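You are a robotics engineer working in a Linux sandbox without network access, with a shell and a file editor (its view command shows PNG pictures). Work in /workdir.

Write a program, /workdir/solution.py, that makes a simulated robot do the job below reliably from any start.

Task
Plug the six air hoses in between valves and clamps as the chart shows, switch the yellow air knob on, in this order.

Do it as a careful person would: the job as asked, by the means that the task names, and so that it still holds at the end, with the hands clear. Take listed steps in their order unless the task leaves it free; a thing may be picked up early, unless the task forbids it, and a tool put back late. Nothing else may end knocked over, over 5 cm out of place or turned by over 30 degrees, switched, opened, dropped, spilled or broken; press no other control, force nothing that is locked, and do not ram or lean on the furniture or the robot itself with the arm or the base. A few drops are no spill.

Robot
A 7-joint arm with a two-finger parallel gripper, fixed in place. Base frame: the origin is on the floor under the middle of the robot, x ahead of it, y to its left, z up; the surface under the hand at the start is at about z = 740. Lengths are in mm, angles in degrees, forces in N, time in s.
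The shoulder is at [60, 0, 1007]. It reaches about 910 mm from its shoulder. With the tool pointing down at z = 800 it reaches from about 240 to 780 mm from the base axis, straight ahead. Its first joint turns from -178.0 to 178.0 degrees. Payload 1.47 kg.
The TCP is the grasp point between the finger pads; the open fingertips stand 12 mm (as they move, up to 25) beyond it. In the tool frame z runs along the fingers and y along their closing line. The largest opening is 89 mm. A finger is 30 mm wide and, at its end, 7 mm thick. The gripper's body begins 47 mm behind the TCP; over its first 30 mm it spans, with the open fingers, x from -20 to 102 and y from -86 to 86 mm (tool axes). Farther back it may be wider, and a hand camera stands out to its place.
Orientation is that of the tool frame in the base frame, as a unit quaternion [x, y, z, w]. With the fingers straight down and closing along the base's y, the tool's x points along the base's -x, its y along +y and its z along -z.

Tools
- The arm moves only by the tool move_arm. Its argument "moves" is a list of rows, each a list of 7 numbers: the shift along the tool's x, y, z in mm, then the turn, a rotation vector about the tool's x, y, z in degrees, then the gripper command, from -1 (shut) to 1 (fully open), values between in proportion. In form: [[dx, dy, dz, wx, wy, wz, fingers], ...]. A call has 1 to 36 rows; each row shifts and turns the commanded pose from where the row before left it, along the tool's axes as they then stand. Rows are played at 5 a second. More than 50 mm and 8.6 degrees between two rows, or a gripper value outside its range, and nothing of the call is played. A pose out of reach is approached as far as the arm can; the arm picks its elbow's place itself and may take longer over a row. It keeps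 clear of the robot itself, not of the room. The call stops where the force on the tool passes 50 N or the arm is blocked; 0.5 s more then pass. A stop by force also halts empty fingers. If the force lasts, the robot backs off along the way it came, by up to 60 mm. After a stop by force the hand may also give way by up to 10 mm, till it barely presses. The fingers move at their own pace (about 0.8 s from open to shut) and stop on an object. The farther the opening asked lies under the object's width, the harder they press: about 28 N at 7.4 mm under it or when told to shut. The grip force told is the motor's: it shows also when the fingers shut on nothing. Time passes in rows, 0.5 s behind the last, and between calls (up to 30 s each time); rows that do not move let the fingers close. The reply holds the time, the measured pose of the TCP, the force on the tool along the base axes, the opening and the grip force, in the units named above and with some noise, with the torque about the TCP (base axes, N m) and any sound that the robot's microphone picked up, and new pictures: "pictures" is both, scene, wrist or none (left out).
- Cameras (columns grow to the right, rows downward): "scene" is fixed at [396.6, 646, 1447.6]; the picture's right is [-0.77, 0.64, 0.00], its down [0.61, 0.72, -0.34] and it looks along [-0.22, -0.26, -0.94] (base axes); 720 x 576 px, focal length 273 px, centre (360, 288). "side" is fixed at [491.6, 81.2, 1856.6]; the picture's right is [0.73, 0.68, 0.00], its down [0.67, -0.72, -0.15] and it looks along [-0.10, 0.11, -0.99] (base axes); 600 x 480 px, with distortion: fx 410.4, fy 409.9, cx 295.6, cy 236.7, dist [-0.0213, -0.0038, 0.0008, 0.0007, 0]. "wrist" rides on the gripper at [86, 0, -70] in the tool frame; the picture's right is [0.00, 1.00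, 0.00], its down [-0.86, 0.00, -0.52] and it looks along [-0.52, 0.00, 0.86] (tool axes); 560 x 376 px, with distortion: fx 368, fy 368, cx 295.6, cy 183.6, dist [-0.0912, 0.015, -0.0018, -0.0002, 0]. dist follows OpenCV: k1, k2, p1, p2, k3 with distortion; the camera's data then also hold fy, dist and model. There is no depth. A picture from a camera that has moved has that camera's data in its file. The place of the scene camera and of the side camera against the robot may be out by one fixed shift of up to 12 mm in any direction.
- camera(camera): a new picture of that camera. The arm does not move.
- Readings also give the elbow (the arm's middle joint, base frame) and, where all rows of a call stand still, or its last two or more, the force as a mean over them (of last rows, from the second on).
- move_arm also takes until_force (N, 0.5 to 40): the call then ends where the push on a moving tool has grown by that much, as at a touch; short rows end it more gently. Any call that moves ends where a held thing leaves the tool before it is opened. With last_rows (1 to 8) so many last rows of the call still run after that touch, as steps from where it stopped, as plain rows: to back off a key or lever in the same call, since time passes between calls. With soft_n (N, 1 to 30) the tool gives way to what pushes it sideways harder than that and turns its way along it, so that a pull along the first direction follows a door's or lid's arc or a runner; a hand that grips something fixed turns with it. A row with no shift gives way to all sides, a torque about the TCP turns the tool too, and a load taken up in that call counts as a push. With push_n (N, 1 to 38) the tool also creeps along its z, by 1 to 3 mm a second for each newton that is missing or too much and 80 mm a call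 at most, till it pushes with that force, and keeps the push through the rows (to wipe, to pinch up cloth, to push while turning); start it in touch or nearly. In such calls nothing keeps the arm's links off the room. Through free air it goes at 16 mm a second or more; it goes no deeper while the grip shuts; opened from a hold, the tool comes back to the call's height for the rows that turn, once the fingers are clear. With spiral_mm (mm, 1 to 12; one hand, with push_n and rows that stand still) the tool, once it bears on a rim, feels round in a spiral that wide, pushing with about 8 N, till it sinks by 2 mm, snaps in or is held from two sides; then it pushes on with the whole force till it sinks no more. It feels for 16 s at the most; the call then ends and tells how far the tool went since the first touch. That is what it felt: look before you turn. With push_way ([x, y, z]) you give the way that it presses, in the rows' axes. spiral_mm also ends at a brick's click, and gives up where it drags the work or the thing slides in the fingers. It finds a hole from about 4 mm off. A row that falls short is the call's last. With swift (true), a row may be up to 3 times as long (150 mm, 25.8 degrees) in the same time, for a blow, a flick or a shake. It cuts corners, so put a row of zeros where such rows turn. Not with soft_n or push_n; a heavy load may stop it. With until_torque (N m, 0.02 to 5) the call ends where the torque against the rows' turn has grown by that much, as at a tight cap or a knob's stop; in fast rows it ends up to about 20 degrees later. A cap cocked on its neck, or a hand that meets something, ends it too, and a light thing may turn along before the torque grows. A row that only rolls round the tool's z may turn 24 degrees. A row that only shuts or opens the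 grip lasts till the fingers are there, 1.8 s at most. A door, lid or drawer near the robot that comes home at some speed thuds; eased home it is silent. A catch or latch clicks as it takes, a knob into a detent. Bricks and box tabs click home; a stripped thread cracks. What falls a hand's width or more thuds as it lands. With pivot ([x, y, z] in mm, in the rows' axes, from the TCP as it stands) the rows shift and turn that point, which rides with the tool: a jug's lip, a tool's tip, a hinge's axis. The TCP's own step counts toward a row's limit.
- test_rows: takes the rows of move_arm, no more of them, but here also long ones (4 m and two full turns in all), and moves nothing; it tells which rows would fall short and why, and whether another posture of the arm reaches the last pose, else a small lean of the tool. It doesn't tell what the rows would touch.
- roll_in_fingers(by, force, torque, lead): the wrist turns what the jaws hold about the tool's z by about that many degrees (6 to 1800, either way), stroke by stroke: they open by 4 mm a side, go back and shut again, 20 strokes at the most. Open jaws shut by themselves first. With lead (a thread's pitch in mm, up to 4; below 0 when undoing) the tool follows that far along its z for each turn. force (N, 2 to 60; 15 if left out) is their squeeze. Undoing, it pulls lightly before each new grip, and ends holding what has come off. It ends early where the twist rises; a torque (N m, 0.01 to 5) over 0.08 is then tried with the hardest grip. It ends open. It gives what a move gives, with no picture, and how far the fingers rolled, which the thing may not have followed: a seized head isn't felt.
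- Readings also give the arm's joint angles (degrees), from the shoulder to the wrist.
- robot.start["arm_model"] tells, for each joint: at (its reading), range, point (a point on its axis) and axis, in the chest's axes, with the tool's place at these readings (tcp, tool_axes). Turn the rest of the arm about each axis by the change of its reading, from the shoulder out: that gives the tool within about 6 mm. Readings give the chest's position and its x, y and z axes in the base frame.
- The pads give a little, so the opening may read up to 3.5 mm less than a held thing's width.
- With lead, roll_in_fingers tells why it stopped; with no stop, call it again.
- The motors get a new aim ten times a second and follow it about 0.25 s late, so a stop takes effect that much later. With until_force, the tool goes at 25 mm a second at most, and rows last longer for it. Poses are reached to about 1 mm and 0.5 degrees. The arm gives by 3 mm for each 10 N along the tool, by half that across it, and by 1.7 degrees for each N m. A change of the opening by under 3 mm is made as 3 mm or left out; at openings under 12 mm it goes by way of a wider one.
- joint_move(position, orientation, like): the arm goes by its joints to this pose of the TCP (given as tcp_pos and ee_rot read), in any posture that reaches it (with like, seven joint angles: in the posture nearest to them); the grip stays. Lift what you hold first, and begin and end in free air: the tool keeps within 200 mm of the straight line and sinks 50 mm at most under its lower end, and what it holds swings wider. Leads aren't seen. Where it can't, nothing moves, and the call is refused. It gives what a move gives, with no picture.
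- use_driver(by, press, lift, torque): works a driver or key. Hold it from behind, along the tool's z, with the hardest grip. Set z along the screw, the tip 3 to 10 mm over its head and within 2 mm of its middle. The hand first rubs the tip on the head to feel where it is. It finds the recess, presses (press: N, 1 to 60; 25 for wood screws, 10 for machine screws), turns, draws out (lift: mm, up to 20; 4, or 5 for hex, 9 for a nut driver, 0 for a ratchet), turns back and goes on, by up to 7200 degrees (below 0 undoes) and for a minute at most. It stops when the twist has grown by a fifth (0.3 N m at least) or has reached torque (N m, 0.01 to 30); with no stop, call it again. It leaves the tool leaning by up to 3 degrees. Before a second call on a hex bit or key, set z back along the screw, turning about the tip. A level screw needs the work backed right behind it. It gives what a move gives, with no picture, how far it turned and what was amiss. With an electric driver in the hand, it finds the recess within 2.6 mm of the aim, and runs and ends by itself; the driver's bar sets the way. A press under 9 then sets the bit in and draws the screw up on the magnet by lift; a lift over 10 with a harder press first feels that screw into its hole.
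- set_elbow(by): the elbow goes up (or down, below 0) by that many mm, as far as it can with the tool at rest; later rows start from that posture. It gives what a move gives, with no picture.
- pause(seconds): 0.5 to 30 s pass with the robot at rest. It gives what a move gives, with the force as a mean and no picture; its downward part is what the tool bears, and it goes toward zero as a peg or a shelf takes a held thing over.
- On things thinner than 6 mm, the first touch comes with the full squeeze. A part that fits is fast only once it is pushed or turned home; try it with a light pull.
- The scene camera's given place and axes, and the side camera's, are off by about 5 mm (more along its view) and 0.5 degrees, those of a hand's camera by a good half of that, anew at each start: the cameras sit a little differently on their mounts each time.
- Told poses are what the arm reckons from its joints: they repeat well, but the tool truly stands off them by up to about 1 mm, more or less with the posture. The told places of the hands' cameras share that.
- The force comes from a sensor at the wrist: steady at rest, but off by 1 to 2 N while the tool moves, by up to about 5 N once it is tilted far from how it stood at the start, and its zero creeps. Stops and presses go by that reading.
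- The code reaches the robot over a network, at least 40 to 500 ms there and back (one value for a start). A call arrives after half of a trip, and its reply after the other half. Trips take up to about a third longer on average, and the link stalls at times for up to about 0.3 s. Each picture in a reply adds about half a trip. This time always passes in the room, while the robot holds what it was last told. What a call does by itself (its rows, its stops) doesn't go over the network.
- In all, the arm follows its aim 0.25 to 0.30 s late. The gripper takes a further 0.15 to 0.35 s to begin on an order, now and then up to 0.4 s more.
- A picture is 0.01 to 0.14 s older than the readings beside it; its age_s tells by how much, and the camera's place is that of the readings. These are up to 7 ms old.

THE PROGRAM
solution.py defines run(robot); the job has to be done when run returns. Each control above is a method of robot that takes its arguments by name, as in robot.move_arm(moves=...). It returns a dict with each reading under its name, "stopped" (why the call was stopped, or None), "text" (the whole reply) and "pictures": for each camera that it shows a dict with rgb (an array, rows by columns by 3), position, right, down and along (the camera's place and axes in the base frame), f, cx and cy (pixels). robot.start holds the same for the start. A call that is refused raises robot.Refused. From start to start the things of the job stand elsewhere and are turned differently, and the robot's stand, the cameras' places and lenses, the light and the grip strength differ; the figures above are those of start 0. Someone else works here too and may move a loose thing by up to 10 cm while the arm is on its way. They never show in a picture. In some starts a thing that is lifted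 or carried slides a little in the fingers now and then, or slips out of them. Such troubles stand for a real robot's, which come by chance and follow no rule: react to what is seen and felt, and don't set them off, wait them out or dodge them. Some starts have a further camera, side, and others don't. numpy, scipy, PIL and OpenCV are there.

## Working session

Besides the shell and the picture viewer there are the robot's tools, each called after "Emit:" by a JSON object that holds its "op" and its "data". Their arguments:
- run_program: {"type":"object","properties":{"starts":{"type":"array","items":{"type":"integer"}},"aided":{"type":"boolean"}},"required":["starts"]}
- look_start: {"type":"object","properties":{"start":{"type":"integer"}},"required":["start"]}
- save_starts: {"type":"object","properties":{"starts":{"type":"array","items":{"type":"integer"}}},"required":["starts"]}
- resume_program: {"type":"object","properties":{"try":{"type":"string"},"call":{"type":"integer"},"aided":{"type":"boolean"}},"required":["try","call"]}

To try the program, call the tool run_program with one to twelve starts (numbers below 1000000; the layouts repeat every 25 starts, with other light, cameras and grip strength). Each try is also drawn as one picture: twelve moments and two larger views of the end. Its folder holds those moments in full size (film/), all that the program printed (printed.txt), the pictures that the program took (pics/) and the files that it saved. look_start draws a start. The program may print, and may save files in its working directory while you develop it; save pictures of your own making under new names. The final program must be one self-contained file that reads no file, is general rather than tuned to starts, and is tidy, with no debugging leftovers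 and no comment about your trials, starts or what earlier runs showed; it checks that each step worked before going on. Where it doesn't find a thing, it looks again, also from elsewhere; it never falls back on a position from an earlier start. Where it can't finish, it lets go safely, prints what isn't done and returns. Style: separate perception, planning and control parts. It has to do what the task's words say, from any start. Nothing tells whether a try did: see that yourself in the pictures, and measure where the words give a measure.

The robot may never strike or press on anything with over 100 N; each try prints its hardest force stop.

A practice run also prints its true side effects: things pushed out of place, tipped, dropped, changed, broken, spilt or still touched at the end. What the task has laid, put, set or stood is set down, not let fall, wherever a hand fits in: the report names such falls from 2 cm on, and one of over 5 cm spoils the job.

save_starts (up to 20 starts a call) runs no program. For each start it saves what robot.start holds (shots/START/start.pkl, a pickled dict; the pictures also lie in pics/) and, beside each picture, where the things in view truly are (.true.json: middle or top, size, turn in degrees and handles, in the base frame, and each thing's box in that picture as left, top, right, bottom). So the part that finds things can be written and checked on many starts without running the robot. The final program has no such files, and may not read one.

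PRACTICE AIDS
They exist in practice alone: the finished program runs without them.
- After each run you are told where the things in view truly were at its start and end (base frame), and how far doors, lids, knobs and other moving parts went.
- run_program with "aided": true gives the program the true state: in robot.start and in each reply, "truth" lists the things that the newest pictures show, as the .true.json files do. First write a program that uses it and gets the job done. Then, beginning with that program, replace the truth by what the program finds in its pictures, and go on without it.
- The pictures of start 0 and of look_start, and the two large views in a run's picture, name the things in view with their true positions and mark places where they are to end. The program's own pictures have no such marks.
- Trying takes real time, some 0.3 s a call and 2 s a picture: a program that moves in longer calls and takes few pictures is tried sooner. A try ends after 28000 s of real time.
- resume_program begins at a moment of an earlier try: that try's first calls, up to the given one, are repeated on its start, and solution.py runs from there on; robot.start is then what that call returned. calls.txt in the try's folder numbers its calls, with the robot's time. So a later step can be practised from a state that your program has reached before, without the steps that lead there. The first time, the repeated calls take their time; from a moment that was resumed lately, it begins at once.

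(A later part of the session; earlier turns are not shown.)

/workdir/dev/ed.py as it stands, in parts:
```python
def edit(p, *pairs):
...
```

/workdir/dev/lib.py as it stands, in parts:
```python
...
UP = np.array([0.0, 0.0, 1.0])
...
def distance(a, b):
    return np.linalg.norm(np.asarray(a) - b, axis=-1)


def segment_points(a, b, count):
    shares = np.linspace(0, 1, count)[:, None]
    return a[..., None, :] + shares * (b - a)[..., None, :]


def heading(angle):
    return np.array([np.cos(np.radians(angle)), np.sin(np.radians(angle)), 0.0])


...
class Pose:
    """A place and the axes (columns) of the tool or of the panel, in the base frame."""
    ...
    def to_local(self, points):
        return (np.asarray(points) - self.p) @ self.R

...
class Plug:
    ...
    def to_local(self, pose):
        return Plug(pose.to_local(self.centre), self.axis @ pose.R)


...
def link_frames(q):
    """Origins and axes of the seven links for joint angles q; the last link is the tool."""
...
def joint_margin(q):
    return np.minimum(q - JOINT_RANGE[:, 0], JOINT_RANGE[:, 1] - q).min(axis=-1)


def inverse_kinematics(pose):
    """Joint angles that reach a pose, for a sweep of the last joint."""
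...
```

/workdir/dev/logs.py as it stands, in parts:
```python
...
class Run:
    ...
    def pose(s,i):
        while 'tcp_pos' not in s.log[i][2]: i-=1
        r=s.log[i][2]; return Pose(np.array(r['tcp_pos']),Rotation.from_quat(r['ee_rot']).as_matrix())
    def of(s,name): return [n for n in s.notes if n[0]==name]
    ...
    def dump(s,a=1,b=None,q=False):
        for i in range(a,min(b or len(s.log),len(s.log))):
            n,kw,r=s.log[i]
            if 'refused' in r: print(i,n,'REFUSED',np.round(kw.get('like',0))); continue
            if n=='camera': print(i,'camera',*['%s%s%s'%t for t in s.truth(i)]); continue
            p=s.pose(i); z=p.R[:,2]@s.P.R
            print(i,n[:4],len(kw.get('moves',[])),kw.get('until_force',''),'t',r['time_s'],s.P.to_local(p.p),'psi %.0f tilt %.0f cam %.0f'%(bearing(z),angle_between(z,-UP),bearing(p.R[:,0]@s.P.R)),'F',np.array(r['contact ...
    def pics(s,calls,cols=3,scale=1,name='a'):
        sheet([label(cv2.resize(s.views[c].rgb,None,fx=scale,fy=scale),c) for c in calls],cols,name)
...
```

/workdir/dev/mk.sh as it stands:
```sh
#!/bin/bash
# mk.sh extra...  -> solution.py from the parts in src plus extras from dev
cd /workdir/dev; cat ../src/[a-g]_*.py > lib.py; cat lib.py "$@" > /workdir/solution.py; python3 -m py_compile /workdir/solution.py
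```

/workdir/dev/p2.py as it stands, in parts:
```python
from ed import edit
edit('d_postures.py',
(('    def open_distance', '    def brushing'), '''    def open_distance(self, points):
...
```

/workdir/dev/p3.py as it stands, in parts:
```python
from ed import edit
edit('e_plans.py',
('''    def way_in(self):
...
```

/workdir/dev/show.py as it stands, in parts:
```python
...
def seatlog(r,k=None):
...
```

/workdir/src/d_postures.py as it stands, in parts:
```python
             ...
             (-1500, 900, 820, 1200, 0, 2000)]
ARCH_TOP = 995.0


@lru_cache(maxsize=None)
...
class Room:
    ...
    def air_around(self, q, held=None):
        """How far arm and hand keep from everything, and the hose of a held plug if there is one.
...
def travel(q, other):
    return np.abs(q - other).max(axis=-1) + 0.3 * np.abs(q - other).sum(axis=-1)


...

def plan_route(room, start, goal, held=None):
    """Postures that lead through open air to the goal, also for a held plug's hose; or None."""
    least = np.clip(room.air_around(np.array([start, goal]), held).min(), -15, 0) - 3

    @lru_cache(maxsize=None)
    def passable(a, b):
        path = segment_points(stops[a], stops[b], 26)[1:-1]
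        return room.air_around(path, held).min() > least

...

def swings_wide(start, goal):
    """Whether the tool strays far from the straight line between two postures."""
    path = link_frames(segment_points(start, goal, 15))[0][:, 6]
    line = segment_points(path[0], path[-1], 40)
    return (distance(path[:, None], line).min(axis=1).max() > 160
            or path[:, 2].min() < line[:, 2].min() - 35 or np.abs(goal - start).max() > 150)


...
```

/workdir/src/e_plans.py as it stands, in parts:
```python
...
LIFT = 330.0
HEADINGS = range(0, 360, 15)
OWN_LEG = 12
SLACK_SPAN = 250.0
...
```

```bash
cd /workdir/dev; python3 -c "
from logs import *
r=Run('027_start29'); r.pics([469,488,511,551,570,589],3,0.9); r.dump(456,469)"
```

```text
456 join 0  t 1101.8 [  45.8  229.7 1069.8] psi -18 tilt 14 cam -8 F [-0.5 -0.4  0.3] gap 28.1   
457 join 0  t 1103.7 [-62.6 324.2 847.1] psi -107 tilt 0 cam 10 F [-0.3 -0.4 -0.4] gap 28.1   
458 move 1  t 1104.8 [-62.3 324.8 816.8] psi 72 tilt 0 cam 10 F [-0.  -0.1 -0.2] gap 28.1   
459 move 2  t 1106.1 [-62.8 323.2 796.8] psi 72 tilt 0 cam 10 F [-0.2 -0.1 -0.5] gap 28.1   
460 move 8 4 t 1108.6 [-63.5 324.8 767.7] psi -134 tilt 0 cam 10 F [-0.2 -0.2 -0.4] gap 28.1   
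461 move 1  t 1110.2 [-63.5 324.8 767.8] psi -108 tilt 0 cam 10 F [-0.1 -0.3 -0.3] gap 17.0   
462 move 26 6 t 1131.4 [-138.2  301.8 1266.7] psi -108 tilt 0 cam 10 F [-0.2 -0.5 -0.8] gap 17.0   
463 join 0  t 1133.1 [ -21.7  281.1 1095.3] psi -106 tilt 0 cam 12 F [-0.2 -0.4 -1.1] gap 17.0   
464 move 17  t 1137.4 [ -8.6 224.2 795.8] psi -106 tilt 0 cam 13 F [-0.3 -0.4 -0.5] gap 17.0   
465 move 10 3 t 1140.4 [ -8.2 223.2 767.8] psi 10 tilt 0 cam 12 F [-0.6 -0.6  0. ] gap 17.0  stopped in row 10: the force on the tool changed by as much  
466 move 1  t 1142.2 [ -8.2 223.2 767.8] psi 2 tilt 0 cam 12 F [-0.4 -0.4 -0.4] gap 28.5   
467 move 7  t 1144.5 [  -8.1  223.  1017.3] psi 92 tilt 0 cam 13 F [-0.3 -0.6 -0.8] gap 28.5   
468 join 0  t 1148.1 [ -65.9  154.1 1103.7] psi 90 tilt 31 cam 90 F [ 0.8 -1.  -1.2] gap 28.5   
```

View /workdir/tmp/a.png

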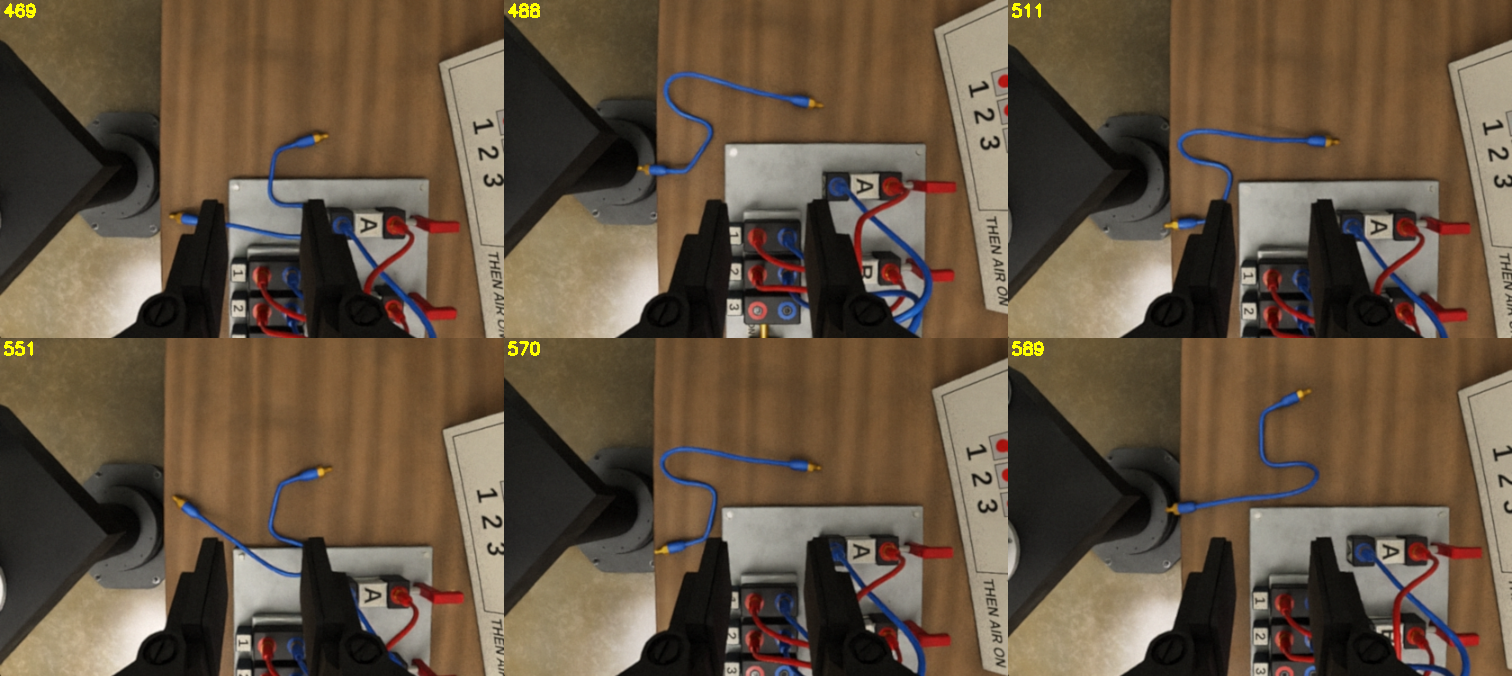

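```bash
cd /workdir/dev; python3 -c "
from logs import *
r=Run('027_start29'); r.pics([86,102,123,125,127,130],3,0.9); r.dump(88,103)
for i in range(90,103): print(i,[(t['name'][:9],r.P.to_local(np.array(t['centre'])).round().tolist(),t.get('top_z')) for t in r.log[i][2].get('truth',[]) if 'blue' in t['name']])
"
```

```text
88 join 0  t 223.1 [-87.7 337.7 842.5] psi -80 tilt 54 cam -80 F [-0.8  0.8  1. ] gap 28.5   
89 move 1  t 224.3 [-88.9 337.7 812.7] psi -80 tilt 54 cam -80 F [-0.7  1.   0.9] gap 28.1   
90 camera b[ 33.   1. 797.]0 b[-31.  48. 799.]1
91 move 2  t 226.2 [-81.2 298.8 782.2] psi -82 tilt 54 cam -82 F [-0.7  1.1  0.8] gap 28.5   
92 move 9 3 t 229.1 [-81.4 296.7 766.8] psi -82 tilt 54 cam -82 F [-0.8  1.   1.3] gap 28.1  stopped in row 9: the force on the tool changed by as much a 
93 move 1  t 230.2 [-81.7 297.6 767.8] psi -82 tilt 54 cam -82 F [-0.7  1.   0.7] gap 28.1   
94 move 1  t 231.9 [-81.7 297.5 767.8] psi -82 tilt 54 cam -82 F [-0.8  0.9  0.7] gap 14.4   
95 move 16  t 236.0 [ -90.8  340.1 1097.9] psi -80 tilt 54 cam -81 F [-0.7  1.   0.2] gap 14.4   
96 join 0  t 238.7 [ -47.4  275.4 1132. ] psi -71 tilt 58 cam 4 F [-0.9  0.6  0.8] gap 14.4   
97 join 0  t 241.2 [ -16.8  197.2 1143.2] psi -64 tilt 58 cam 51 F [-0.6  0.4  0.8] gap 14.4   
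98 join 0  t 244.0 [  12.1  149.2 1183.6] psi -15 tilt 36 cam 165 F [-0.1 -0.7  1.7] gap 14.4   
99 move 6  t 246.1 [  11.4  149.8 1063.4] psi -15 tilt 36 cam 165 F [-0.  -0.6  1.7] gap 14.4   
100 paus 0  t 249.0 [  11.4  149.8 1063.3] psi -15 tilt 36 cam 165 F [ 0.1 -0.6  1.7] gap 14.4   
101 move 19  t 253.7 [ 14.  117.7 874.1] psi -15 tilt 36 cam 165 F [ 0.1 -0.8  1.9] gap 14.4   
102 camera b[128.  93. 770.]30 b[ 33. 113. 849.]1 b[ 33.   1. 797.]0 b[-31.  48. 799.]1
90 [('blue air ', [-118.0, 383.0, 744.0], 748.0), ('blue hose', [-127.0, 268.0, 748.0], None), ('blue hose', [-78.0, 273.0, 748.0], None), ('blue air ', [3.0, 10.0, 904.0], 979.0), ('blue hose', [33.0, 1.0, 797.0], None), ('blue hose', [-31.0, 48.0, 799.0], None), ('blue air ', [41.0, 380.0, 744.0], 748.0), ('blue hose', [76.0, 270.0, 748.0], None), ('blue hose', [120.0, 296.0, 748.0], None)]
91 [('blue air ', [-118.0, 383.0, 744.0], 748.0), ('blue hose', [-127.0, 268.0, 748.0], None), ('blue hose', [-78.0, 273.0, 748.0], None), ('blue air ', [3.0, 10.0, 904.0], 979.0), ('blue hose', [33.0, 1.0, 797.0], None), ('blue hose', [-31.0, 48.0, 799.0], None), ('blue air ', [41.0, 380.0, 744.0], 748.0), ('blue hose', [76.0, 270.0, 748.0], None), ('blue hose', [120.0, 296.0, 748.0], None)]
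92 [('blue air ', [-118.0, 383.0, 744.0], 748.0), ('blue hose', [-127.0, 268.0, 748.0], None), ('blue hose', [-78.0, 273.0, 748.0], None), ('blue air ', [3.0, 10.0, 904.0], 979.0), ('blue hose', [33.0, 1.0, 797.0], None), ('blue hose', [-31.0, 48.0, 799.0], None), ('blue air ', [41.0, 380.0, 744.0], 748.0), ('blue hose', [76.0, 270.0, 748.0], None), ('blue hose', [120.0, 296.0, 748.0], None)]
93 [('blue air ', [-118.0, 383.0, 744.0], 748.0), ('blue hose', [-127.0, 268.0, 748.0], None), ('blue hose', [-78.0, 273.0, 748.0], None), ('blue air ', [3.0, 10.0, 904.0], 979.0), ('blue hose', [33.0, 1.0, 797.0], None), ('blue hose', [-31.0, 48.0, 799.0], None), ('blue air ', [41.0, 380.0, 744.0], 748.0), ('blue hose', [76.0, 270.0, 748.0], None), ('blue hose', [120.0, 296.0, 748.0], None)]
94 [('blue air ', [-118.0, 383.0, 744.0], 748.0), ('blue hose', [-126.0, 268.0, 748.0], None), ('blue hose', [-78.0, 274.0, 748.0], None), ('blue air ', [3.0, 10.0, 904.0], 979.0), ('blue hose', [33.0, 1.0, 797.0], None), ('blue hose', [-31.0, 48.0, 799.0], None), ('blue air ', [41.0, 380.0, 744.0], 748.0), ('blue hose', [76.0, 270.0, 748.0], None), ('blue hose', [120.0, 296.0, 748.0], None)]
95 [('blue air ', [-90.0, 422.0, 947.0], 1079.0), ('blue hose', [-122.0, 401.0, 762.0], None), ('blue hose', [-87.0, 316.0, 1079.0], None), ('blue air ', [3.0, 10.0, 904.0], 979.0), ('blue hose', [33.0, 1.0, 797.0], None), ('blue hose', [-31.0, 48.0, 799.0], None), ('blue air ', [41.0, 380.0, 744.0], 748.0), ('blue hose', [76.0, 270.0, 748.0], None), ('blue hose', [120.0, 296.0, 748.0], None)]
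96 [('blue air ', [-127.0, 312.0, 988.0], 1120.0), ('blue hose', [-184.0, 268.0, 809.0], None), ('blue hose', [-39.0, 251.0, 1115.0], None), ('blue air ', [3.0, 10.0, 904.0], 979.0), ('blue hose', [33.0, 1.0, 797.0], None), ('blue hose', [-31.0, 48.0, 799.0], None), ('blue air ', [41.0, 380.0, 744.0], 748.0), ('blue hose', [76.0, 270.0, 748.0], None), ('blue hose', [120.0, 296.0, 748.0], None)]
97 [('blue air ', [-103.0, 188.0, 1031.0], 1160.0), ('blue hose', [-189.0, 172.0, 851.0], None), ('blue hose', [-6.0, 173.0, 1127.0], None), ('blue air ', [3.0, 10.0, 904.0], 979.0), ('blue hose', [33.0, 1.0, 797.0], None), ('blue hose', [-31.0, 48.0, 799.0], None), ('blue air ', [41.0, 380.0, 744.0], 748.0), ('blue hose', [76.0, 270.0, 748.0], None), ('blue hose', [120.0, 296.0, 748.0], None)]
98 [('blue air ', [92.0, 75.0, 1127.0], 1212.0), ('blue hose', [148.0, 123.0, 972.0], None), ('blue hose', [30.0, 145.0, 1158.0], None), ('blue air ', [3.0, 10.0, 904.0], 979.0), ('blue hose', [33.0, 1.0, 797.0], None), ('blue hose', [-31.0, 48.0, 799.0], None), ('blue air ', [41.0, 380.0, 744.0], 748.0), ('blue hose', [76.0, 270.0, 748.0], None), ('blue hose', [120.0, 296.0, 748.0], None)]
99 [('blue air ', [61.0, 65.0, 985.0], 1090.0), ('blue hose', [124.0, 70.0, 813.0], None), ('blue hose', [30.0, 146.0, 1038.0], None), ('blue air ', [3.0, 10.0, 904.0], 979.0), ('blue hose', [33.0, 1.0, 797.0], None), ('blue hose', [-31.0, 48.0, 799.0], None), ('blue air ', [41.0, 380.0, 744.0], 748.0), ('blue hose', [76.0, 270.0, 748.0], None), ('blue hose', [120.0, 296.0, 748.0], None)]
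100 [('blue air ', [61.0, 63.0, 985.0], 1090.0), ('blue hose', [129.0, 63.0, 815.0], None), ('blue hose', [30.0, 146.0, 1038.0], None), ('blue air ', [3.0, 10.0, 904.0], 979.0), ('blue hose', [33.0, 1.0, 797.0], None), ('blue hose', [-31.0, 48.0, 799.0], None), ('blue air ', [41.0, 380.0, 744.0], 748.0), ('blue hose', [76.0, 270.0, 748.0], None), ('blue hose', [120.0, 296.0, 748.0], None)]
101 [('blue air ', [83.0, 36.0, 882.0], 916.0), ('blue hose', [127.0, 92.0, 770.0], None), ('blue hose', [33.0, 113.0, 849.0], None), ('blue air ', [3.0, 10.0, 904.0], 979.0), ('blue hose', [33.0, 1.0, 797.0], None), ('blue hose', [-31.0, 48.0, 799.0], None), ('blue air ', [41.0, 380.0, 744.0], 748.0), ('blue hose', [76.0, 270.0, 748.0], None), ('blue hose', [120.0, 296.0, 748.0], None)]
102 [('blue air ', [83.0, 36.0, 882.0], 917.0), ('blue hose', [128.0, 93.0, 770.0], None), ('blue hose', [33.0, 113.0, 849.0], None), ('blue air ', [3.0, 10.0, 904.0], 979.0), ('blue hose', [33.0, 1.0, 797.0], None), ('blue hose', [-31.0, 48.0, 799.0], None), ('blue air ', [41.0, 380.0, 744.0], 748.0), ('blue hose', [76.0, 270.0, 748.0], None), ('blue hose', [120.0, 296.0, 748.0], None)]
```

View /workdir/tmp/a.png

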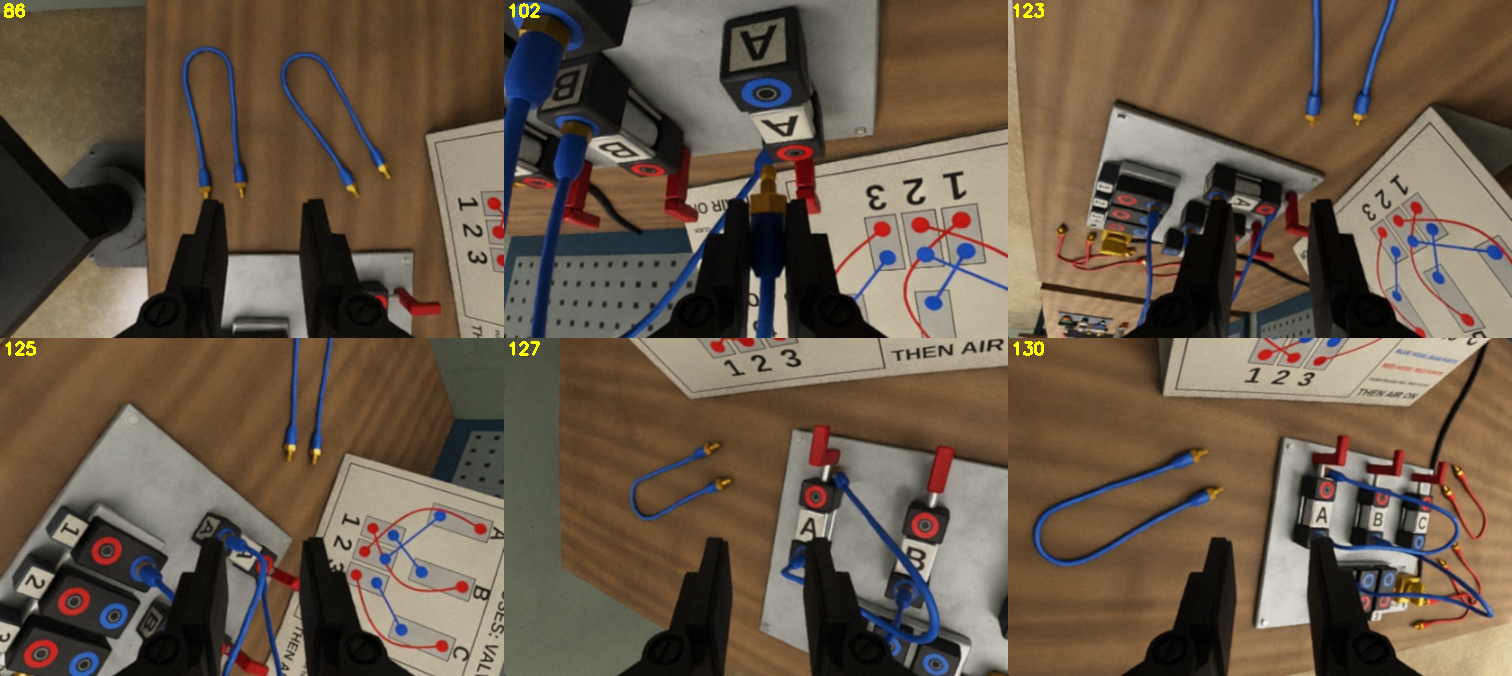

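```bash
cd /workdir/dev; cat ed.py; cat > /tmp/e1.py <<'EOF'
import sys; sys.path.insert(0,'/workdir/dev')
from ed import edit
edit('d_postures.py',
(('def plan_route(', 'def swings_wide('), '''def tipping(q):
    """By how many degrees the hand is rolled or tilted too far for a hose that hangs from it.

    A hose that is swung over sideways keeps a kink.
    """
    height = link_frames(q)[1][..., 6, 2, :]
    roll, tilt = np.arcsin(np.abs(height[..., 1]) - 1e-9), np.arccos(1e-9 - height[..., 2])
    return np.maximum(np.degrees(roll) - 15, np.degrees(tilt) - 65)


def upright_postures(start, goal):
    """Postures between two others in which the fingers point straight down."""
    places, found = link_frames(np.array([start, goal]))[0][:, 6], []
    line = segment_points(start, goal, 9)
    for place, rise, yaw in itertools.product(segment_points(*places, 3), (0, 70), range(0, 360, 30)):
        R = np.column_stack([heading(yaw), heading(yaw - 90), -UP])
        q = inverse_kinematics(Pose(place + rise * UP, R))
        found += list(q[np.argsort(travel(q[:, None], line).min(axis=1))[:2]])
    return np.reshape(found, (-1, 7))


def plan_route(room, start, goal, held=None):
    """Postures that lead through open air to the goal, also for a held plug's hose; or None."""
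    ends = np.array([start, goal])
    least = np.clip(room.air_around(ends, held).min(), -15, 0) - 3
    most = np.inf if held is None else max(tipping(ends).max() + 3, 0)

    @lru_cache(maxsize=None)
    def passable(a, b):
        path = segment_points(stops[a], stops[b], 26)[1:-1]
        return tipping(path).max() < most and room.air_around(path, held).min() > least

    chance = np.random.default_rng(0)
    vias = (start + chance.uniform(0, 1, (900, 1)) * (goal - start)
            + chance.normal(0, 1, (900, 7)) * chance.choice([8, 16, 30, 50], (900, 1)))
    if held is not None:
        vias = np.vstack([upright_postures(start, goal), vias])
    vias = vias[(joint_margin(vias) > 5) & (room.air_around(vias, held) > 15) & (tipping(vias) < most)]
    stops = np.vstack([ends, vias[:200]])
    places = link_frames(stops)[0][:, 6]
    costs = 20 + travel(stops[:, None], stops) + 0.1 * distance(places[:, None], places)
    for _ in range(300):
        lengths, before = dijkstra(costs, indices=1, return_predecessors=True)
        if not np.isfinite(lengths[0]):
            break
        route = [0]
        while route[-1] != 1:
            route.append(before[route[-1]])
        blocked = [step for step in zip(route, route[1:]) if not passable(*step)]
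        if not blocked:
            return list(stops[route[1:]])
        for a, b in blocked:
            costs[a, b] = costs[b, a] = np.inf
    return None


'''))
EOF
python3 /tmp/e1.py; ./mk.sh tap.py
cat > t22.py <<'EOF'
# carries of logged runs: is there a level route?
from logs import *
import sys,time,glob,os
names=sys.argv[1:] or [os.path.basename(d) for d in sorted(glob.glob('/workdir/runs/02[67]_*'))]
for name in names:
    r=Run(name); out=[]
    for g in r.of('grasp'):
        if not isinstance(g[3],Plug): continue
        a=g[4]-1; b=a
        while r.log[b+1][0]=='joint_move': b+=1
        while 'joint angles' not in r.log[b][2]: b-=1
        if b==a: continue
        room=[x for n in r.notes if n[1]<=g[1] for x in n[2] if isinstance(x,Room)][-1]
        s,e=(np.array(r.log[i][2]['joint angles']) for i in (a,b))
        t=time.process_time(); route=plan_route(room,s,e,g[3]); t=time.process_time()-t
        out.append('%s%s(%.0f)'%('P' if r.log[b+2][0]=='pause' else 'l', len(route) if route else 'NONE@%d'%a,t))
        if len(out)>14: break
    print(name,*out,flush=True)
EOF
python3 t22.py
```

```text
def edit(p, *pairs):
    p='/workdir/src/'+p if '/' not in p else p
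    s=open(p).read()
    for a,b in pairs:
        if isinstance(a,tuple):
            i=s.index(a[0]); j=s.index(a[1],i) if a[1] else len(s); s=s[:i]+b+s[j:]
        else:
            assert s.count(a)==1,(p,a,s.count(a)); s=s.replace(a,b)
    open(p,'w').write(s)
026_start0 P1(0) l1(0) PNONE@112(0) l2(0) P2(0) l1(0) PNONE@290(1) l1(0) l1(0) l1(0) l1(0) l1(0) l1(0) l1(0) l1(0)
026_start13 l1(0) l1(0) P2(1) l2(0) l1(0) P1(0) P2(0) l1(0) PNONE@394(1) PNONE@464(1) l1(0) PNONE@546(1)
026_start17 P1(0) l1(0) l1(0) l1(0) P2(0) l1(0) P2(0) l2(0) PNONE@333(1) l3(0) P2(0) l1(0) l1(0) PNONE@516(2) l1(0)
026_start2 P1(0) l1(0) l1(0) P3(0) l1(0) P2(0) l1(0) PNONE@303(0) l1(0) PNONE@382(1) l1(0) PNONE@461(1)
027_start26 P3(0) l1(0) PNONE@115(1) l1(0) P3(0) l2(0) P1(0) l1(0) PNONE@455(1) l1(0) PNONE@589(1)
027_start28 P2(0) PNONE@86(1) P3(0) l1(0) P2(0) l1(0) PNONE@344(1) l1(0) P2(0)
027_start29 P1(0) PNONE@95(1) lNONE@143(1) PNONE@173(1) l1(0) l1(0) l1(0) PNONE@302(1) l1(0) P2(0) l1(0) l2(0) l1(0) l2(0) l1(0)
027_start30 P1(0) l1(0) PNONE@113(1) P2(0) l1(0) P2(0) l1(0) PNONE@363(1) l1(0) PNONE@450(1)
027_start31 l1(0) P1(0) l1(0) P2(0) P3(0) l1(0) l1(0) P1(0) l2(0) PNONE@405(1) P1(0)
027_start32 l1(0) P2(0) l1(0) l1(0) PNONE@188(0) l3(0) l1(0) l1(0) P2(0) P2(0) P2(0) l1(0) PNONE@568(1) lNONE@606(1) l1(0)
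027_start33 l1(0) P2(0) l1(0) PNONE@119(1) P3(0) P3(0) PNONE@326(1) PNONE@394(1)
027_start34 PNONE@22(1) l1(0) PNONE@115(1) l1(0) PNONE@208(1) l1(0) PNONE@299(1) l1(0) PNONE@386(1) PNONE@461(1)/workdir/dev/lib.py:1078: RuntimeWarning: invalid value encountered in arccos
  roll, tilt = np.arcsin(np.abs(height[..., 1]) - 1e-9), np.arccos(1e-9 - height[..., 2])
```

```bash
cd /workdir/dev; cat > t23.py <<'EOF'
from logs import *
import sys
for name,a in (('027_start29',95),('027_start29',173),('027_start29',302),('027_start34',22),('027_start34',208),('027_start34',386),('027_start33',326),('026_start2',461)):
    r=Run(name); g=[g for g in r.of('grasp') if g[4]-1==a][0]; b=a
    while r.log[b+1][0]=='joint_move': b+=1
    room=[x for n in r.notes if n[1]<=g[1] for x in n[2] if isinstance(x,Room)][-1]
    s,e=(np.array(r.log[i][2]['joint angles']) for i in (a,b))
    U=upright_postures(s,e); air=room.air_around(U,g[3]); ok=U[air>15]
    least = np.clip(room.air_around(np.array([s,e]), g[3]).min(), -15, 0) - 3
    def n(q):
        P=segment_points(q,ok,26)[:,1:-1]
        t=tipping(P).max(1)<0; c=room.air_around(P,g[3]).min(1)>least
        return t.sum(),c.sum(),(t&c).sum()
    print(name,a,s.round(),e.round(),r.P.to_local(r.pose(a).p).round(),r.P.to_local(r.pose(b).p).round(),len(U),len(ok),'from start',n(s),'goal',n(e), tipping(np.array([s,e])))
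EOF
python3 t23.py
```

```text
027_start29 95 [ 96.  25.  -2.  74. -43. 114. 122.] [ 147.  -44.  -59.  104.  -68.   82. -121.] [ -91.  340. 1098.] [  12.  149. 1184.] 120 114 from start (np.int64(38), np.int64(96), np.int64(34)) goal (np.int64(42), np.int64(114), np.int64(42)) [-11. -15.]
027_start29 173 [ 93.  32. -13.  67. -46.  90. 100.] [ 69.  28.  -3.  48. -32. 122. -68.] [  53.  335. 1098.] [ -28.  162. 1184.] 72 71 from start (np.int64(28), np.int64(71), np.int64(28)) goal (np.int64(41), np.int64(71), np.int64(41)) [-11.2 -14.9]
027_start29 302 [ 26.  20. -11.  88. -54.  56.  86.] [ 67.  -5.  -6.  93. -36. 102. -78.] [  -9. -325. 1099.] [-100.   78. 1185.] 96 96 from start (np.int64(32), np.int64(73), np.int64(24)) goal (np.int64(57), np.int64(93), np.int64(57)) [-10.9 -14.8]
027_start34 22 [ 90.  32.  22.  62. -41. 135. 142.] [ 16.  32.  56.  51.  -2. 138.  43.] [-140.  300. 1096.] [ -79.   70. 1185.] 144 77 from start (np.int64(22), np.int64(37), np.int64(9)) goal (np.int64(45), np.int64(48), np.int64(27)) [-10.7 -14.9]
027_start34 208 [ -20.   33.   26.   69.   40.   90. -100.] [ 13. -43.  19. 127.  40.  70. 130.] [  53. -292. 1097.] [ -89.   69. 1185.] 120 113 from start (np.int64(44), np.int64(93), np.int64(35)) goal (np.int64(55), np.int64(69), np.int64(38)) [-10.9 -15. ]
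027_start34 386 [-12.  30. 123. 124. -80.  84. 103.] [ -58.   56.  127.  110.  -66.   78. -140.] [ -64.  285. 1097.] [  20. -138. 1183.] 120 48 from start (np.int64(17), np.int64(0), np.int64(0)) goal (np.int64(17), np.int64(33), np.int64(16)) [-11.  -14.9]
027_start33 326 [ 93.  52.  14.  35. -65. 101.  93.] [ 110.  -41.  -50.  113.  -52.   66. -141.] [  85.  343. 1098.] [  20. -137. 1183.] 48 24 from start (np.int64(8), np.int64(0), np.int64(0)) goal (np.int64(9), np.int64(24), np.int64(9)) [-10.9 -14.9]
026_start2 461 [-53.  32.  56.  82.  28.  86. -99.] [-34.  17.  56.  73.  21. 111.  72.] [ -89. -286. 1098.] [-100.  -78. 1185.] 144 142 from start (np.int64(60), np.int64(141), np.int64(60)) goal (np.int64(82), np.int64(142), np.int64(82)) [-11.1 -14.9]
```

```bash
cd /workdir/dev; cat > /tmp/e1.py <<'EOF'
import sys; sys.path.insert(0,'/workdir/dev')
from ed import edit
edit('d_postures.py',
(('    roll, tilt = np.arcsin', '    return np.maximum(np.degrees(roll)'), '''    roll, tilt = np.degrees(np.arcsin(np.clip([np.abs(height[..., 1]), height[..., 2]], -1, 1)))
'''),
('return np.maximum(np.degrees(roll) - 15, np.degrees(tilt) - 65)','return np.maximum(roll - 15, tilt + 25)'),
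('(0, 70), range(0, 360, 30))','(20, 100), HEADINGS[::2])'),
('''    for _ in range(300):
        lengths, before''','''    for share in (0.25, 0.5, 0.75) if held is not None else ():
        costs[tipping(share * stops[:, None] + (1 - share) * stops) > most] = np.inf
    for _ in range(300):
        lengths, before'''),
('''ARCH_TOP = 995.0
''','''ARCH_TOP = 995.0
HEADINGS = range(0, 360, 15)
'''))
edit('e_plans.py',('''HEADINGS = range(0, 360, 15)
''',''))
EOF
python3 /tmp/e1.py; ./mk.sh tap.py; python3 t22.py
```

```text
026_start0 P1(0) l1(0) P2(0) l2(0) P2(0) l1(0) P2(0) l1(0) l1(0) l1(0) l1(0) l1(0) l1(0) l1(0) l1(0)
026_start13 l1(0) l1(0) P2(0) l2(0) l1(0) P1(0) P2(0) l1(0) P2(0) P3(0) l1(0) P2(0)
026_start17 P1(0) l1(0) l1(0) l1(0) P2(0) l1(0) P2(0) l2(0) P2(0) l3(0) P2(0) l1(0) l1(0) PNONE@516(2) l1(0)
026_start2 P1(0) l1(0) l1(0) P2(0) l1(0) P2(0) l1(0) P2(0) l1(0) P2(1) l1(0) P2(0)
027_start26 P3(0) l1(0) P3(0) l1(0) P3(0) l2(0) P1(0) l1(0) P3(0) l1(0) P3(0)
027_start28 P3(0) P3(0) P3(0) l1(0) P2(0) l1(0) P3(1) l1(0) P2(0)
027_start29 P1(0) P3(0) l3(0) P2(0) l1(0) l1(0) l1(0) P2(0) l1(0) P2(0) l1(0) l2(1) l1(0) l2(0) l1(0)
027_start30 P1(0) l1(0) P3(0) P2(0) l1(0) P2(0) l1(0) P3(0) l1(0) P2(0)
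027_start31 l1(0) P1(0) l1(0) P2(0) P2(0) l1(0) l1(0) P1(0) l2(0) P3(1) P1(0)
027_start32 l1(0) P2(0) l1(0) l1(0) P3(0) l2(0) l1(0) l1(0) P2(0) P2(0) P2(0) l1(0) P3(0) l2(0) l1(0)
027_start33 l1(0) P2(0) l1(0) P3(0) P3(0) P2(0) P4(0) P2(0)
027_start34 P3(1) l1(0) P3(0) l1(0) P3(0) l1(0) P2(0) l1(0) P4(0) P2(0)
```

```bash
cd /workdir/dev; sed -i "s/^for name,a in .*/for name,a in (('026_start17',516),):/" t23.py; python3 t23.py; python3 -c "
from logs import *
r=Run('026_start17'); r.dump(512,526,True)
r=Run('027_start26'); 
for n in r.of('seat_plug'): print(n[1],n[4],n[2][2],n[3])
"; cat show.py
```

```text
026_start17 516 [ 94. -52. -44. 146. -80.  41.  62.] [  57.   41. -126.  108.   62.   78.  122.] [ -61.  442. 1097.] [  20. -138. 1183.] 120 90 from start (np.int64(60), np.int64(60), np.int64(34)) goal (np.int64(90), np.int64(30), np.int64(30)) [-11.1 -14.9]
512 move 2  t 1194.2 [-17.3 457.4 781. ] psi 34 tilt 54 cam 34 F [ 0.2 -0.  -0.6] gap 28.4   [ 139  -55 -111  144 -157   47  113]
513 move 9 3 t 1196.9 [-17.1 457.  768.2] psi 34 tilt 54 cam 34 F [0.3 0.3 0.1] gap 28.4  stopped in row 9: the force on the tool changed by as much a [ 140  -57 -113  144 -159   48  113]
514 move 1  t 1198.0 [-17.2 456.7 769. ] psi 34 tilt 54 cam 34 F [-0.3  0.5 -0.4] gap 28.4   [ 140  -57 -113  144 -159   48  113]
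515 move 1  t 1199.7 [-17.5 457.6 769.3] psi 34 tilt 54 cam 34 F [-0.2  0.4 -0.3] gap 14.3   [ 140  -57 -113  144 -159   48  114]
516 move 16  t 1203.9 [ -60.6  442.2 1097. ] psi 35 tilt 54 cam 34 F [-0.2  0.  -1.1] gap 14.3   [ 94 -52 -44 146 -80  41  62]
517 join 0  t 1208.4 [ 227.   139.  1334.5] psi 17 tilt 57 cam -92 F [-0.4  0.5 -1.2] gap 14.3   [ 96 -11 -92  83   8  42 100]
518 joint_move REFUSED [  58.   41. -126.  108.   62.   77.  123.]
519 join 0  t 1210.4 [ 146.1  -26.3 1203.6] psi -1 tilt 36 cam -145 F [ 0.2  0.2 -0.8] gap 14.3   [  74   17 -108   95   37   61  110]
520 join 0  t 1212.0 [  20.2 -138.  1183. ] psi -15 tilt 36 cam 165 F [ 0.1  0.6 -1.2] gap 14.3   [  57   41 -126  108   62   78  122]
521 move 6  t 1214.1 [  19.5 -138.8 1063.5] psi -15 tilt 36 cam 165 F [-0.1  0.5 -1.2] gap 14.3   [  60   45 -118  125   73   65  112]
522 paus 0  t 1216.9 [  19.6 -138.8 1064. ] psi -15 tilt 36 cam 165 F [-0.5  0.6 -1.1] gap 14.3   [  60   45 -118  125   73   65  112]
523 move 19  t 1221.6 [  13.3 -107.   873.4] psi -16 tilt 36 cam 165 F [-0.4  0.4 -1.1] gap 14.3   [ 57  43 -92 141 100  45  92]
524 camera b[ 33.  -0. 798.]1 b[-32.  48. 800.]0 b[ 33. 112. 798.]1 b[-32.   1. 801.]2 b[ 135. -170.  772.]28 b[  32. -112.  850.]6 r[-70.  48. 800.]0 r[103.  -0. 799.]1
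525 move 2  t 1223.4 [  13.6 -106.7  844.5] psi -15 tilt 36 cam 164 F [-0.5  0.4 -1.1] gap 14.3   [ 52  45 -86 141 106  46  87]
28 47 ('1', 'blue') None
65 85 ('B', 'blue') None
121 142 ('A', 'blue') None
162 223 ('2', 'blue') ('Setback', 'the plug did not find its port')
243 261 ('2', 'blue') None
298 310 ('1', 'red') None
328 346 ('B', 'red') None
379 397 ('2', 'red') None
415 427 ('A', 'red') None
462 526 ('C', 'blue') None
543 561 ('3', 'blue') None
595 613 ('3', 'red') None
630 644 ('C', 'red') None
from logs import *
def seatlog(r,k=None):
    for j,n in enumerate(r.of('seat_plug')):
        if k is not None and j not in k: continue
        e=[m for m in r.of('enter_port') if n[1]<=m[1]<=n[4]]
        if not e: print(n[1],n[2][2],n[3]); continue
        seat=e[0][2][1]; home=e[0][2][2]; fw=leaning(seat); sd=seat.R[:,1]; print(n[1],n[2][2],n[3],'entered at',e[0][4])
        for i in range(e[0][1],n[4]):
            nm,kw,x=r.log[i]
            if 'tcp_pos' not in x: continue
            d=r.pose(i).p-seat.p; f=np.array(x['contact_force'])
            if d[2]>15.8 and not x['stopped']: continue
            t=min([t for t in x.get('truth',[]) if 'plug' in t['name']],key=lambda t:distance(t['centre'],home),default=None)
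            c=np.array(t['centre'])-home if t else np.zeros(3)
            print('   %d %s h %.1f %.1f %.1f F %.0f %.0f %.0f'%(i,'feel' if 'until_force' in kw else 'tw' if len(kw['moves'])>5 else '',d@fw,d@sd,d[2],f@fw,f@sd,f[2]),'p %.1f %.1f %.0f /%d'%(c@fw,c@sd,c[2],t['tilt']) if t else '',x.get('heard') or '')
```

```bash
cd /workdir/dev; cat > /tmp/e1.py <<'EOF'
import sys; sys.path.insert(0,'/workdir/dev')
from ed import edit
edit('d_postures.py',
(('def plan_route(', '    for _ in range(300):'), '''def route_stops(room, start, goal, held):
    """The two ends, and postures in open air that may serve between them."""
    chance = np.random.default_rng(0)
    vias = (start + chance.uniform(0, 1, (900, 1)) * (goal - start)
            + chance.normal(0, 1, (900, 7)) * chance.choice([8, 16, 30, 50], (900, 1)))
    if held is not None:
        vias = np.vstack([upright_postures(start, goal), vias[tipping(vias) < 0]])
    vias = vias[(joint_margin(vias) > 5) & (room.air_around(vias, held) > 15)]
    return np.vstack([start, goal, vias[:200]])


def plan_route(room, start, goal, held=None):
    """Postures that lead through open air to the goal, also for a held plug's hose; or None."""
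    stops = route_stops(room, start, goal, held)
    least = np.clip(room.air_around(stops[:2], held).min(), -15, 0) - 3

    @lru_cache(maxsize=None)
    def passable(a, b):
        path = segment_points(stops[a], stops[b], 26)[1:-1]
        return room.air_around(path, held).min() > least

    places = link_frames(stops)[0][:, 6]
    costs = 20 + travel(stops[:, None], stops) + 0.1 * distance(places[:, None], places)
    if held is not None:
        tipped = np.max([tipping(share * stops[:, None] + (1 - share) * stops)
                         for share in (1 / 8, 2 / 8, 3 / 8, 4 / 8)], axis=0)
        costs += 3 * np.maximum(tipped, tipped.T).clip(0) ** 2
'''))
EOF
python3 /tmp/e1.py; ./mk.sh tap.py; sed -i "s|len(route) if route else 'NONE@%d'%a,t))|'%d:%d'%(len(route),max(tipping(segment_points(x,y,30)).max() for x,y in zip([s]+route,route))) if route else 'NONE@%d'%a,t))|" t22.py; python3 t22.py; python3 -c "
from show import *
r=Run('027_start26'); seatlog(r,[3,9])"
```

```text
026_start0 P1:0(0) l1:-14(0) P2:0(0) l2:0(0) P2:0(0) l1:-14(0) P2:0(0) l1:-12(0) l1:-14(0) l1:-14(0) l1:-14(0) l1:-14(0) l1:-14(0) l1:-14(0) l1:-14(0)
026_start13 l1:-14(0) l1:-14(0) P2:-5(0) l2:-2(0) l1:-14(0) P1:-6(0) P2:-10(0) l1:-14(0) P2:0(0) P3:0(0) l1:-14(0) P2:0(0)
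026_start17 P1:-10(0) l1:-4(0) l1:-14(0) l1:-14(0) P2:-8(0) l1:-7(0) P2:-3(0) l2:-9(0) P2:0(0) l3:0(0) P2:-2(0) l1:-13(0) l1:-14(0) PNONE@516(2) l1:-14(0)
026_start2 P1:-1(0) l1:-9(0) l1:-12(0) P2:-2(0) l1:-14(0) P2:0(0) l1:-14(0) P2:0(0) l1:-14(0) P2:-6(2) l1:-13(0) P2:0(0)
027_start26 P2:0(0) l1:-14(0) P3:-3(0) l1:-14(0) P3:-6(0) l2:-10(0) P1:-1(0) l1:-14(0) P3:-1(0) l1:-14(0) P2:1(0)
027_start28 P2:1(0) P2:0(0) P3:0(0) l1:-14(0) P2:-3(0) l1:-9(0) P3:1(1) l1:-5(0) P2:-1(0)
027_start29 P1:-3(0) P3:0(0) l2:0(0) P2:0(0) l1:-13(0) l1:-11(0) l1:-14(0) P2:-2(0) l1:-5(0) P2:0(0) l1:-14(0) l2:-10(1) l1:-14(0) l2:-12(0) l1:-14(0)
027_start30 P1:-9(0) l1:-13(0) P3:-1(0) P2:-2(0) l1:-13(0) P2:0(0) l1:-14(0) P3:2(0) l1:-14(0) P2:0(0)
027_start31 l1:-13(0) P1:-10(0) l1:-14(0) P2:0(0) P2:0(0) l1:-13(0) l1:-14(0) P1:-6(0) l2:0(0) P3:0(1) P1:-6(0)
027_start32 l1:-11(0) P2:0(0) l1:-14(0) l1:-14(0) P3:2(0) l2:-1(0) l1:-14(0) l1:-14(0) P2:-1(0) P2:0(0) P2:0(0) l1:-14(0) P3:0(0) l2:-1(0) l1:-14(0)
027_start33 l1:-14(0) P2:-1(0) l1:-12(0) P2:0(0) P3:-2(0) P2:0(0) P4:0(0) P2:0(0)
027_start34 P3:-2(1) l1:-9(0) P3:-3(0) l1:-14(0) P3:-3(0) l1:-14(0) P2:0(0) l1:-14(0) P3:0(0) P2:0(0)
162 ('2', 'blue') ('Setback', 'the plug did not find its port') entered at 223
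   165 feel h 1.8 0.8 16.5 F -2 -1 2 p 2.4 -0.5 13 /1 
   167 feel h 4.3 0.7 17.4 F -2 -2 2 p 4.7 -0.3 14 /2 
   169 feel h -1.3 0.1 17.6 F -1 -1 2 p -0.7 -1.2 14 /1 
   171 feel h 1.6 -0.4 15.9 F -2 -2 3 p 2.1 -1.9 12 /1 
   172  h 1.5 -0.6 14.7 F -2 -2 5 p 2.1 -1.9 11 /1 
   173  h 1.2 -0.3 14.5 F 1 -1 5 p 1.6 -1.1 11 /1 
   174  h 1.0 -0.4 13.0 F 0 -2 9 p 1.6 -1.1 9 /1 
   175 tw h -0.5 -0.4 10.0 F -1 -2 5 p 0.7 -1.7 6 /2 
   176 tw h -0.7 -0.5 9.1 F -0 -1 11 p 0.7 -1.7 5 /3 
   177 tw h 0.1 -0.3 8.8 F -3 -1 12 p 0.7 -1.7 5 /1 
   178  h 0.6 -0.6 9.4 F -2 0 2 p 0.7 -1.7 5 /1 
   180 feel h -0.5 -0.2 14.8 F -1 -2 3 p 0.7 -1.6 11 /2 
   182 feel h 2.9 0.9 17.2 F -2 -1 2 p 3.8 -0.8 13 /0 
   184 feel h 6.7 0.4 17.6 F -2 -2 3 p 6.0 -0.6 14 /4 
   186 feel h -3.6 0.8 17.8 F -2 -2 3 p -3.4 -0.5 14 /3 
   188 feel h 1.9 1.8 17.0 F -1 -2 3 p 1.9 0.4 13 /4 
   190 feel h 1.8 -1.3 16.4 F -1 -1 2 p 1.2 -2.4 13 /4 
   192 feel h -0.0 -0.3 17.1 F -1 -2 2 p -0.2 -2.1 13 /3 
   196 tw h -0.3 -0.1 13.4 F -1 -1 6 p 0.7 -1.6 10 /2 
   197 tw h -1.4 -0.0 10.4 F 1 -1 6 p -0.2 -2.2 7 /4 
   198 tw h 0.8 0.2 8.7 F -2 -3 9 p 1.6 -1.2 5 /0 
   199  h 1.1 0.2 8.8 F -1 -2 3 p 1.6 -1.2 5 /0 
   201 feel h 0.5 -0.3 14.5 F -1 -2 3 p 0.7 -1.6 11 /0 
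   203 feel h 5.0 2.6 17.5 F -2 -1 3 p 5.0 1.1 14 /2 
   205 feel h 5.1 -1.5 17.3 F -2 -2 2 p 5.3 -3.4 14 /2 
   207 feel h -1.7 2.2 17.3 F -1 -1 3 p -1.7 0.5 14 /2 
   209 feel h -2.1 -1.9 17.5 F -2 -1 3 p -1.9 -3.1 14 /2 
   211 feel h 10.4 0.9 17.3 F -2 -1 3 p 9.1 0.1 14 /8 
   213 feel h -7.0 0.3 17.0 F -2 -1 3 p -7.9 -0.9 14 /7 
   215 feel h 1.2 0.3 17.1 F -2 -1 2 p 0.2 -0.7 14 /8 
462 ('C', 'blue') None entered at 522
   465 feel h 2.1 -0.8 16.7 F -0 -2 2 p 0.6 -0.8 14 /9 
   467 feel h 5.2 -0.7 15.2 F 0 -2 2 p 3.7 -1.5 12 /9 
   469 feel h -2.5 -0.2 16.9 F -1 -2 2 p -3.0 -0.9 14 /6 
   471 feel h 4.9 -0.3 13.9 F -0 -2 2 p 4.2 -0.6 11 /5 
   472  h 4.9 -0.2 13.6 F -2 -3 6 p 4.2 -0.6 11 /5 
   473  h 2.6 -0.6 13.7 F 2 -2 5 p 2.8 -0.9 11 /2 
   474  h 1.6 -0.4 12.8 F 2 -2 8 p 1.5 -1.2 10 /0 
   475 tw h -0.4 -0.6 9.7 F 1 -2 5 p 0.6 -0.6 7 /4 
   476 tw h -0.7 -0.2 9.3 F -0 -2 11 p 0.6 -0.6 7 /4 
   477 tw h 0.2 -0.5 8.9 F 0 -2 9 p 0.6 -0.6 6 /3 
   478  h 0.4 -0.5 9.1 F -1 -2 5 p 1.5 -1.1 6 /3 
   480 feel h -0.1 -1.0 15.0 F -1 -2 1 p 0.6 -0.7 12 /4 
   482 feel h 2.0 0.2 16.3 F -1 -2 2 p 3.3 -0.1 14 /4 
   484 feel h 7.4 -0.8 16.6 F -1 -2 2 p 8.2 -1.9 14 /3 
   486 feel h -4.2 -0.2 17.0 F -1 -2 2 p -3.9 -0.4 14 /2 
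   488 feel h 1.6 2.2 16.7 F -1 -2 2 p 2.1 1.8 14 /3 
   490 feel h 1.1 -2.8 16.1 F -1 -2 2 p 1.3 -3.5 13 /3 
   492 feel h 0.8 -0.4 14.9 F -1 -2 2 p 1.5 -1.3 12 /2 
   493  h 1.1 -0.5 13.8 F -1 -2 4 p 1.5 -1.2 11 /2 
   494  h 1.2 -0.9 13.4 F 1 -3 5 p 1.5 -1.2 11 /2 
   495  h 0.8 -0.9 12.2 F 0 -2 8 p 1.5 -1.2 10 /2 
   496 tw h -0.2 -0.4 9.8 F 1 -2 5 p 0.6 -0.6 7 /4 
   497 tw h -0.3 -0.5 9.4 F -1 -3 11 p 0.6 -0.6 6 /4 
   498 tw h 0.0 -0.4 8.8 F -2 -1 10 p 0.6 -0.6 6 /3 
   499  h 0.3 -0.3 9.1 F 2 -1 3 p 1.5 -1.1 6 /3 
   500  h 0.7 -1.2 15.8 F -1 -2 1 p 1.5 -1.3 13 /4 
   501 feel h 0.8 -1.0 14.6 F -1 -2 3 p 1.5 -1.2 11 /2 
   503 feel h 5.3 2.0 16.9 F -1 -2 2 p 5.2 1.1 14 /1 
   505 feel h 4.9 -2.9 17.2 F -1 -2 3 p 4.9 -3.4 14 /1 
   507 feel h -2.4 1.4 17.0 F -1 -2 2 p -2.0 0.8 14 /1 
   509 feel h -1.4 -2.0 16.7 F -0 -2 2 p -1.3 -2.0 14 /1 
   511 feel h 9.8 -0.5 17.0 F -1 -3 3 p 8.7 -1.0 14 /6 
   513 feel h -7.2 -0.5 16.5 F -1 -2 3 p -8.0 -1.4 14 /5 
   515 feel h 1.7 -0.1 16.3 F -1 -2 2 p 0.6 -0.8 14 /5 
   516  h 2.7 -0.2 15.4 F 0 -3 7 p 2.0 -0.4 13 /5 
   517  h 2.2 -0.1 15.6 F 3 -2 7 p 1.5 -1.3 13 /4 
   518  h 1.9 0.0 15.2 F 1 -3 12 p 1.5 -1.3 13 /3 
   519 tw h -0.9 -0.4 12.1 F 1 -1 6 p 0.6 -0.7 9 /4 
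   520 tw h -1.1 0.2 9.3 F 0 -2 9 p 0.6 -0.6 7 /6 
   521 tw h 0.4 0.1 8.1 F -1 -3 11 p 0.6 -0.6 6 /3 
   522  h 0.7 0.0 8.2 F -2 -3 13 p 1.5 -1.1 6 /3 
   523  h 0.8 0.4 7.3 F -1 -3 18 p 1.5 -1.1 5 /3 
   524 tw h 0.9 -0.2 2.5 F 4 -1 10 p 1.5 -1.0 -0 /2 snap
   525  h 1.1 -0.2 2.6 F 3 -2 7 p 1.5 -1.0 -0 /2 
```

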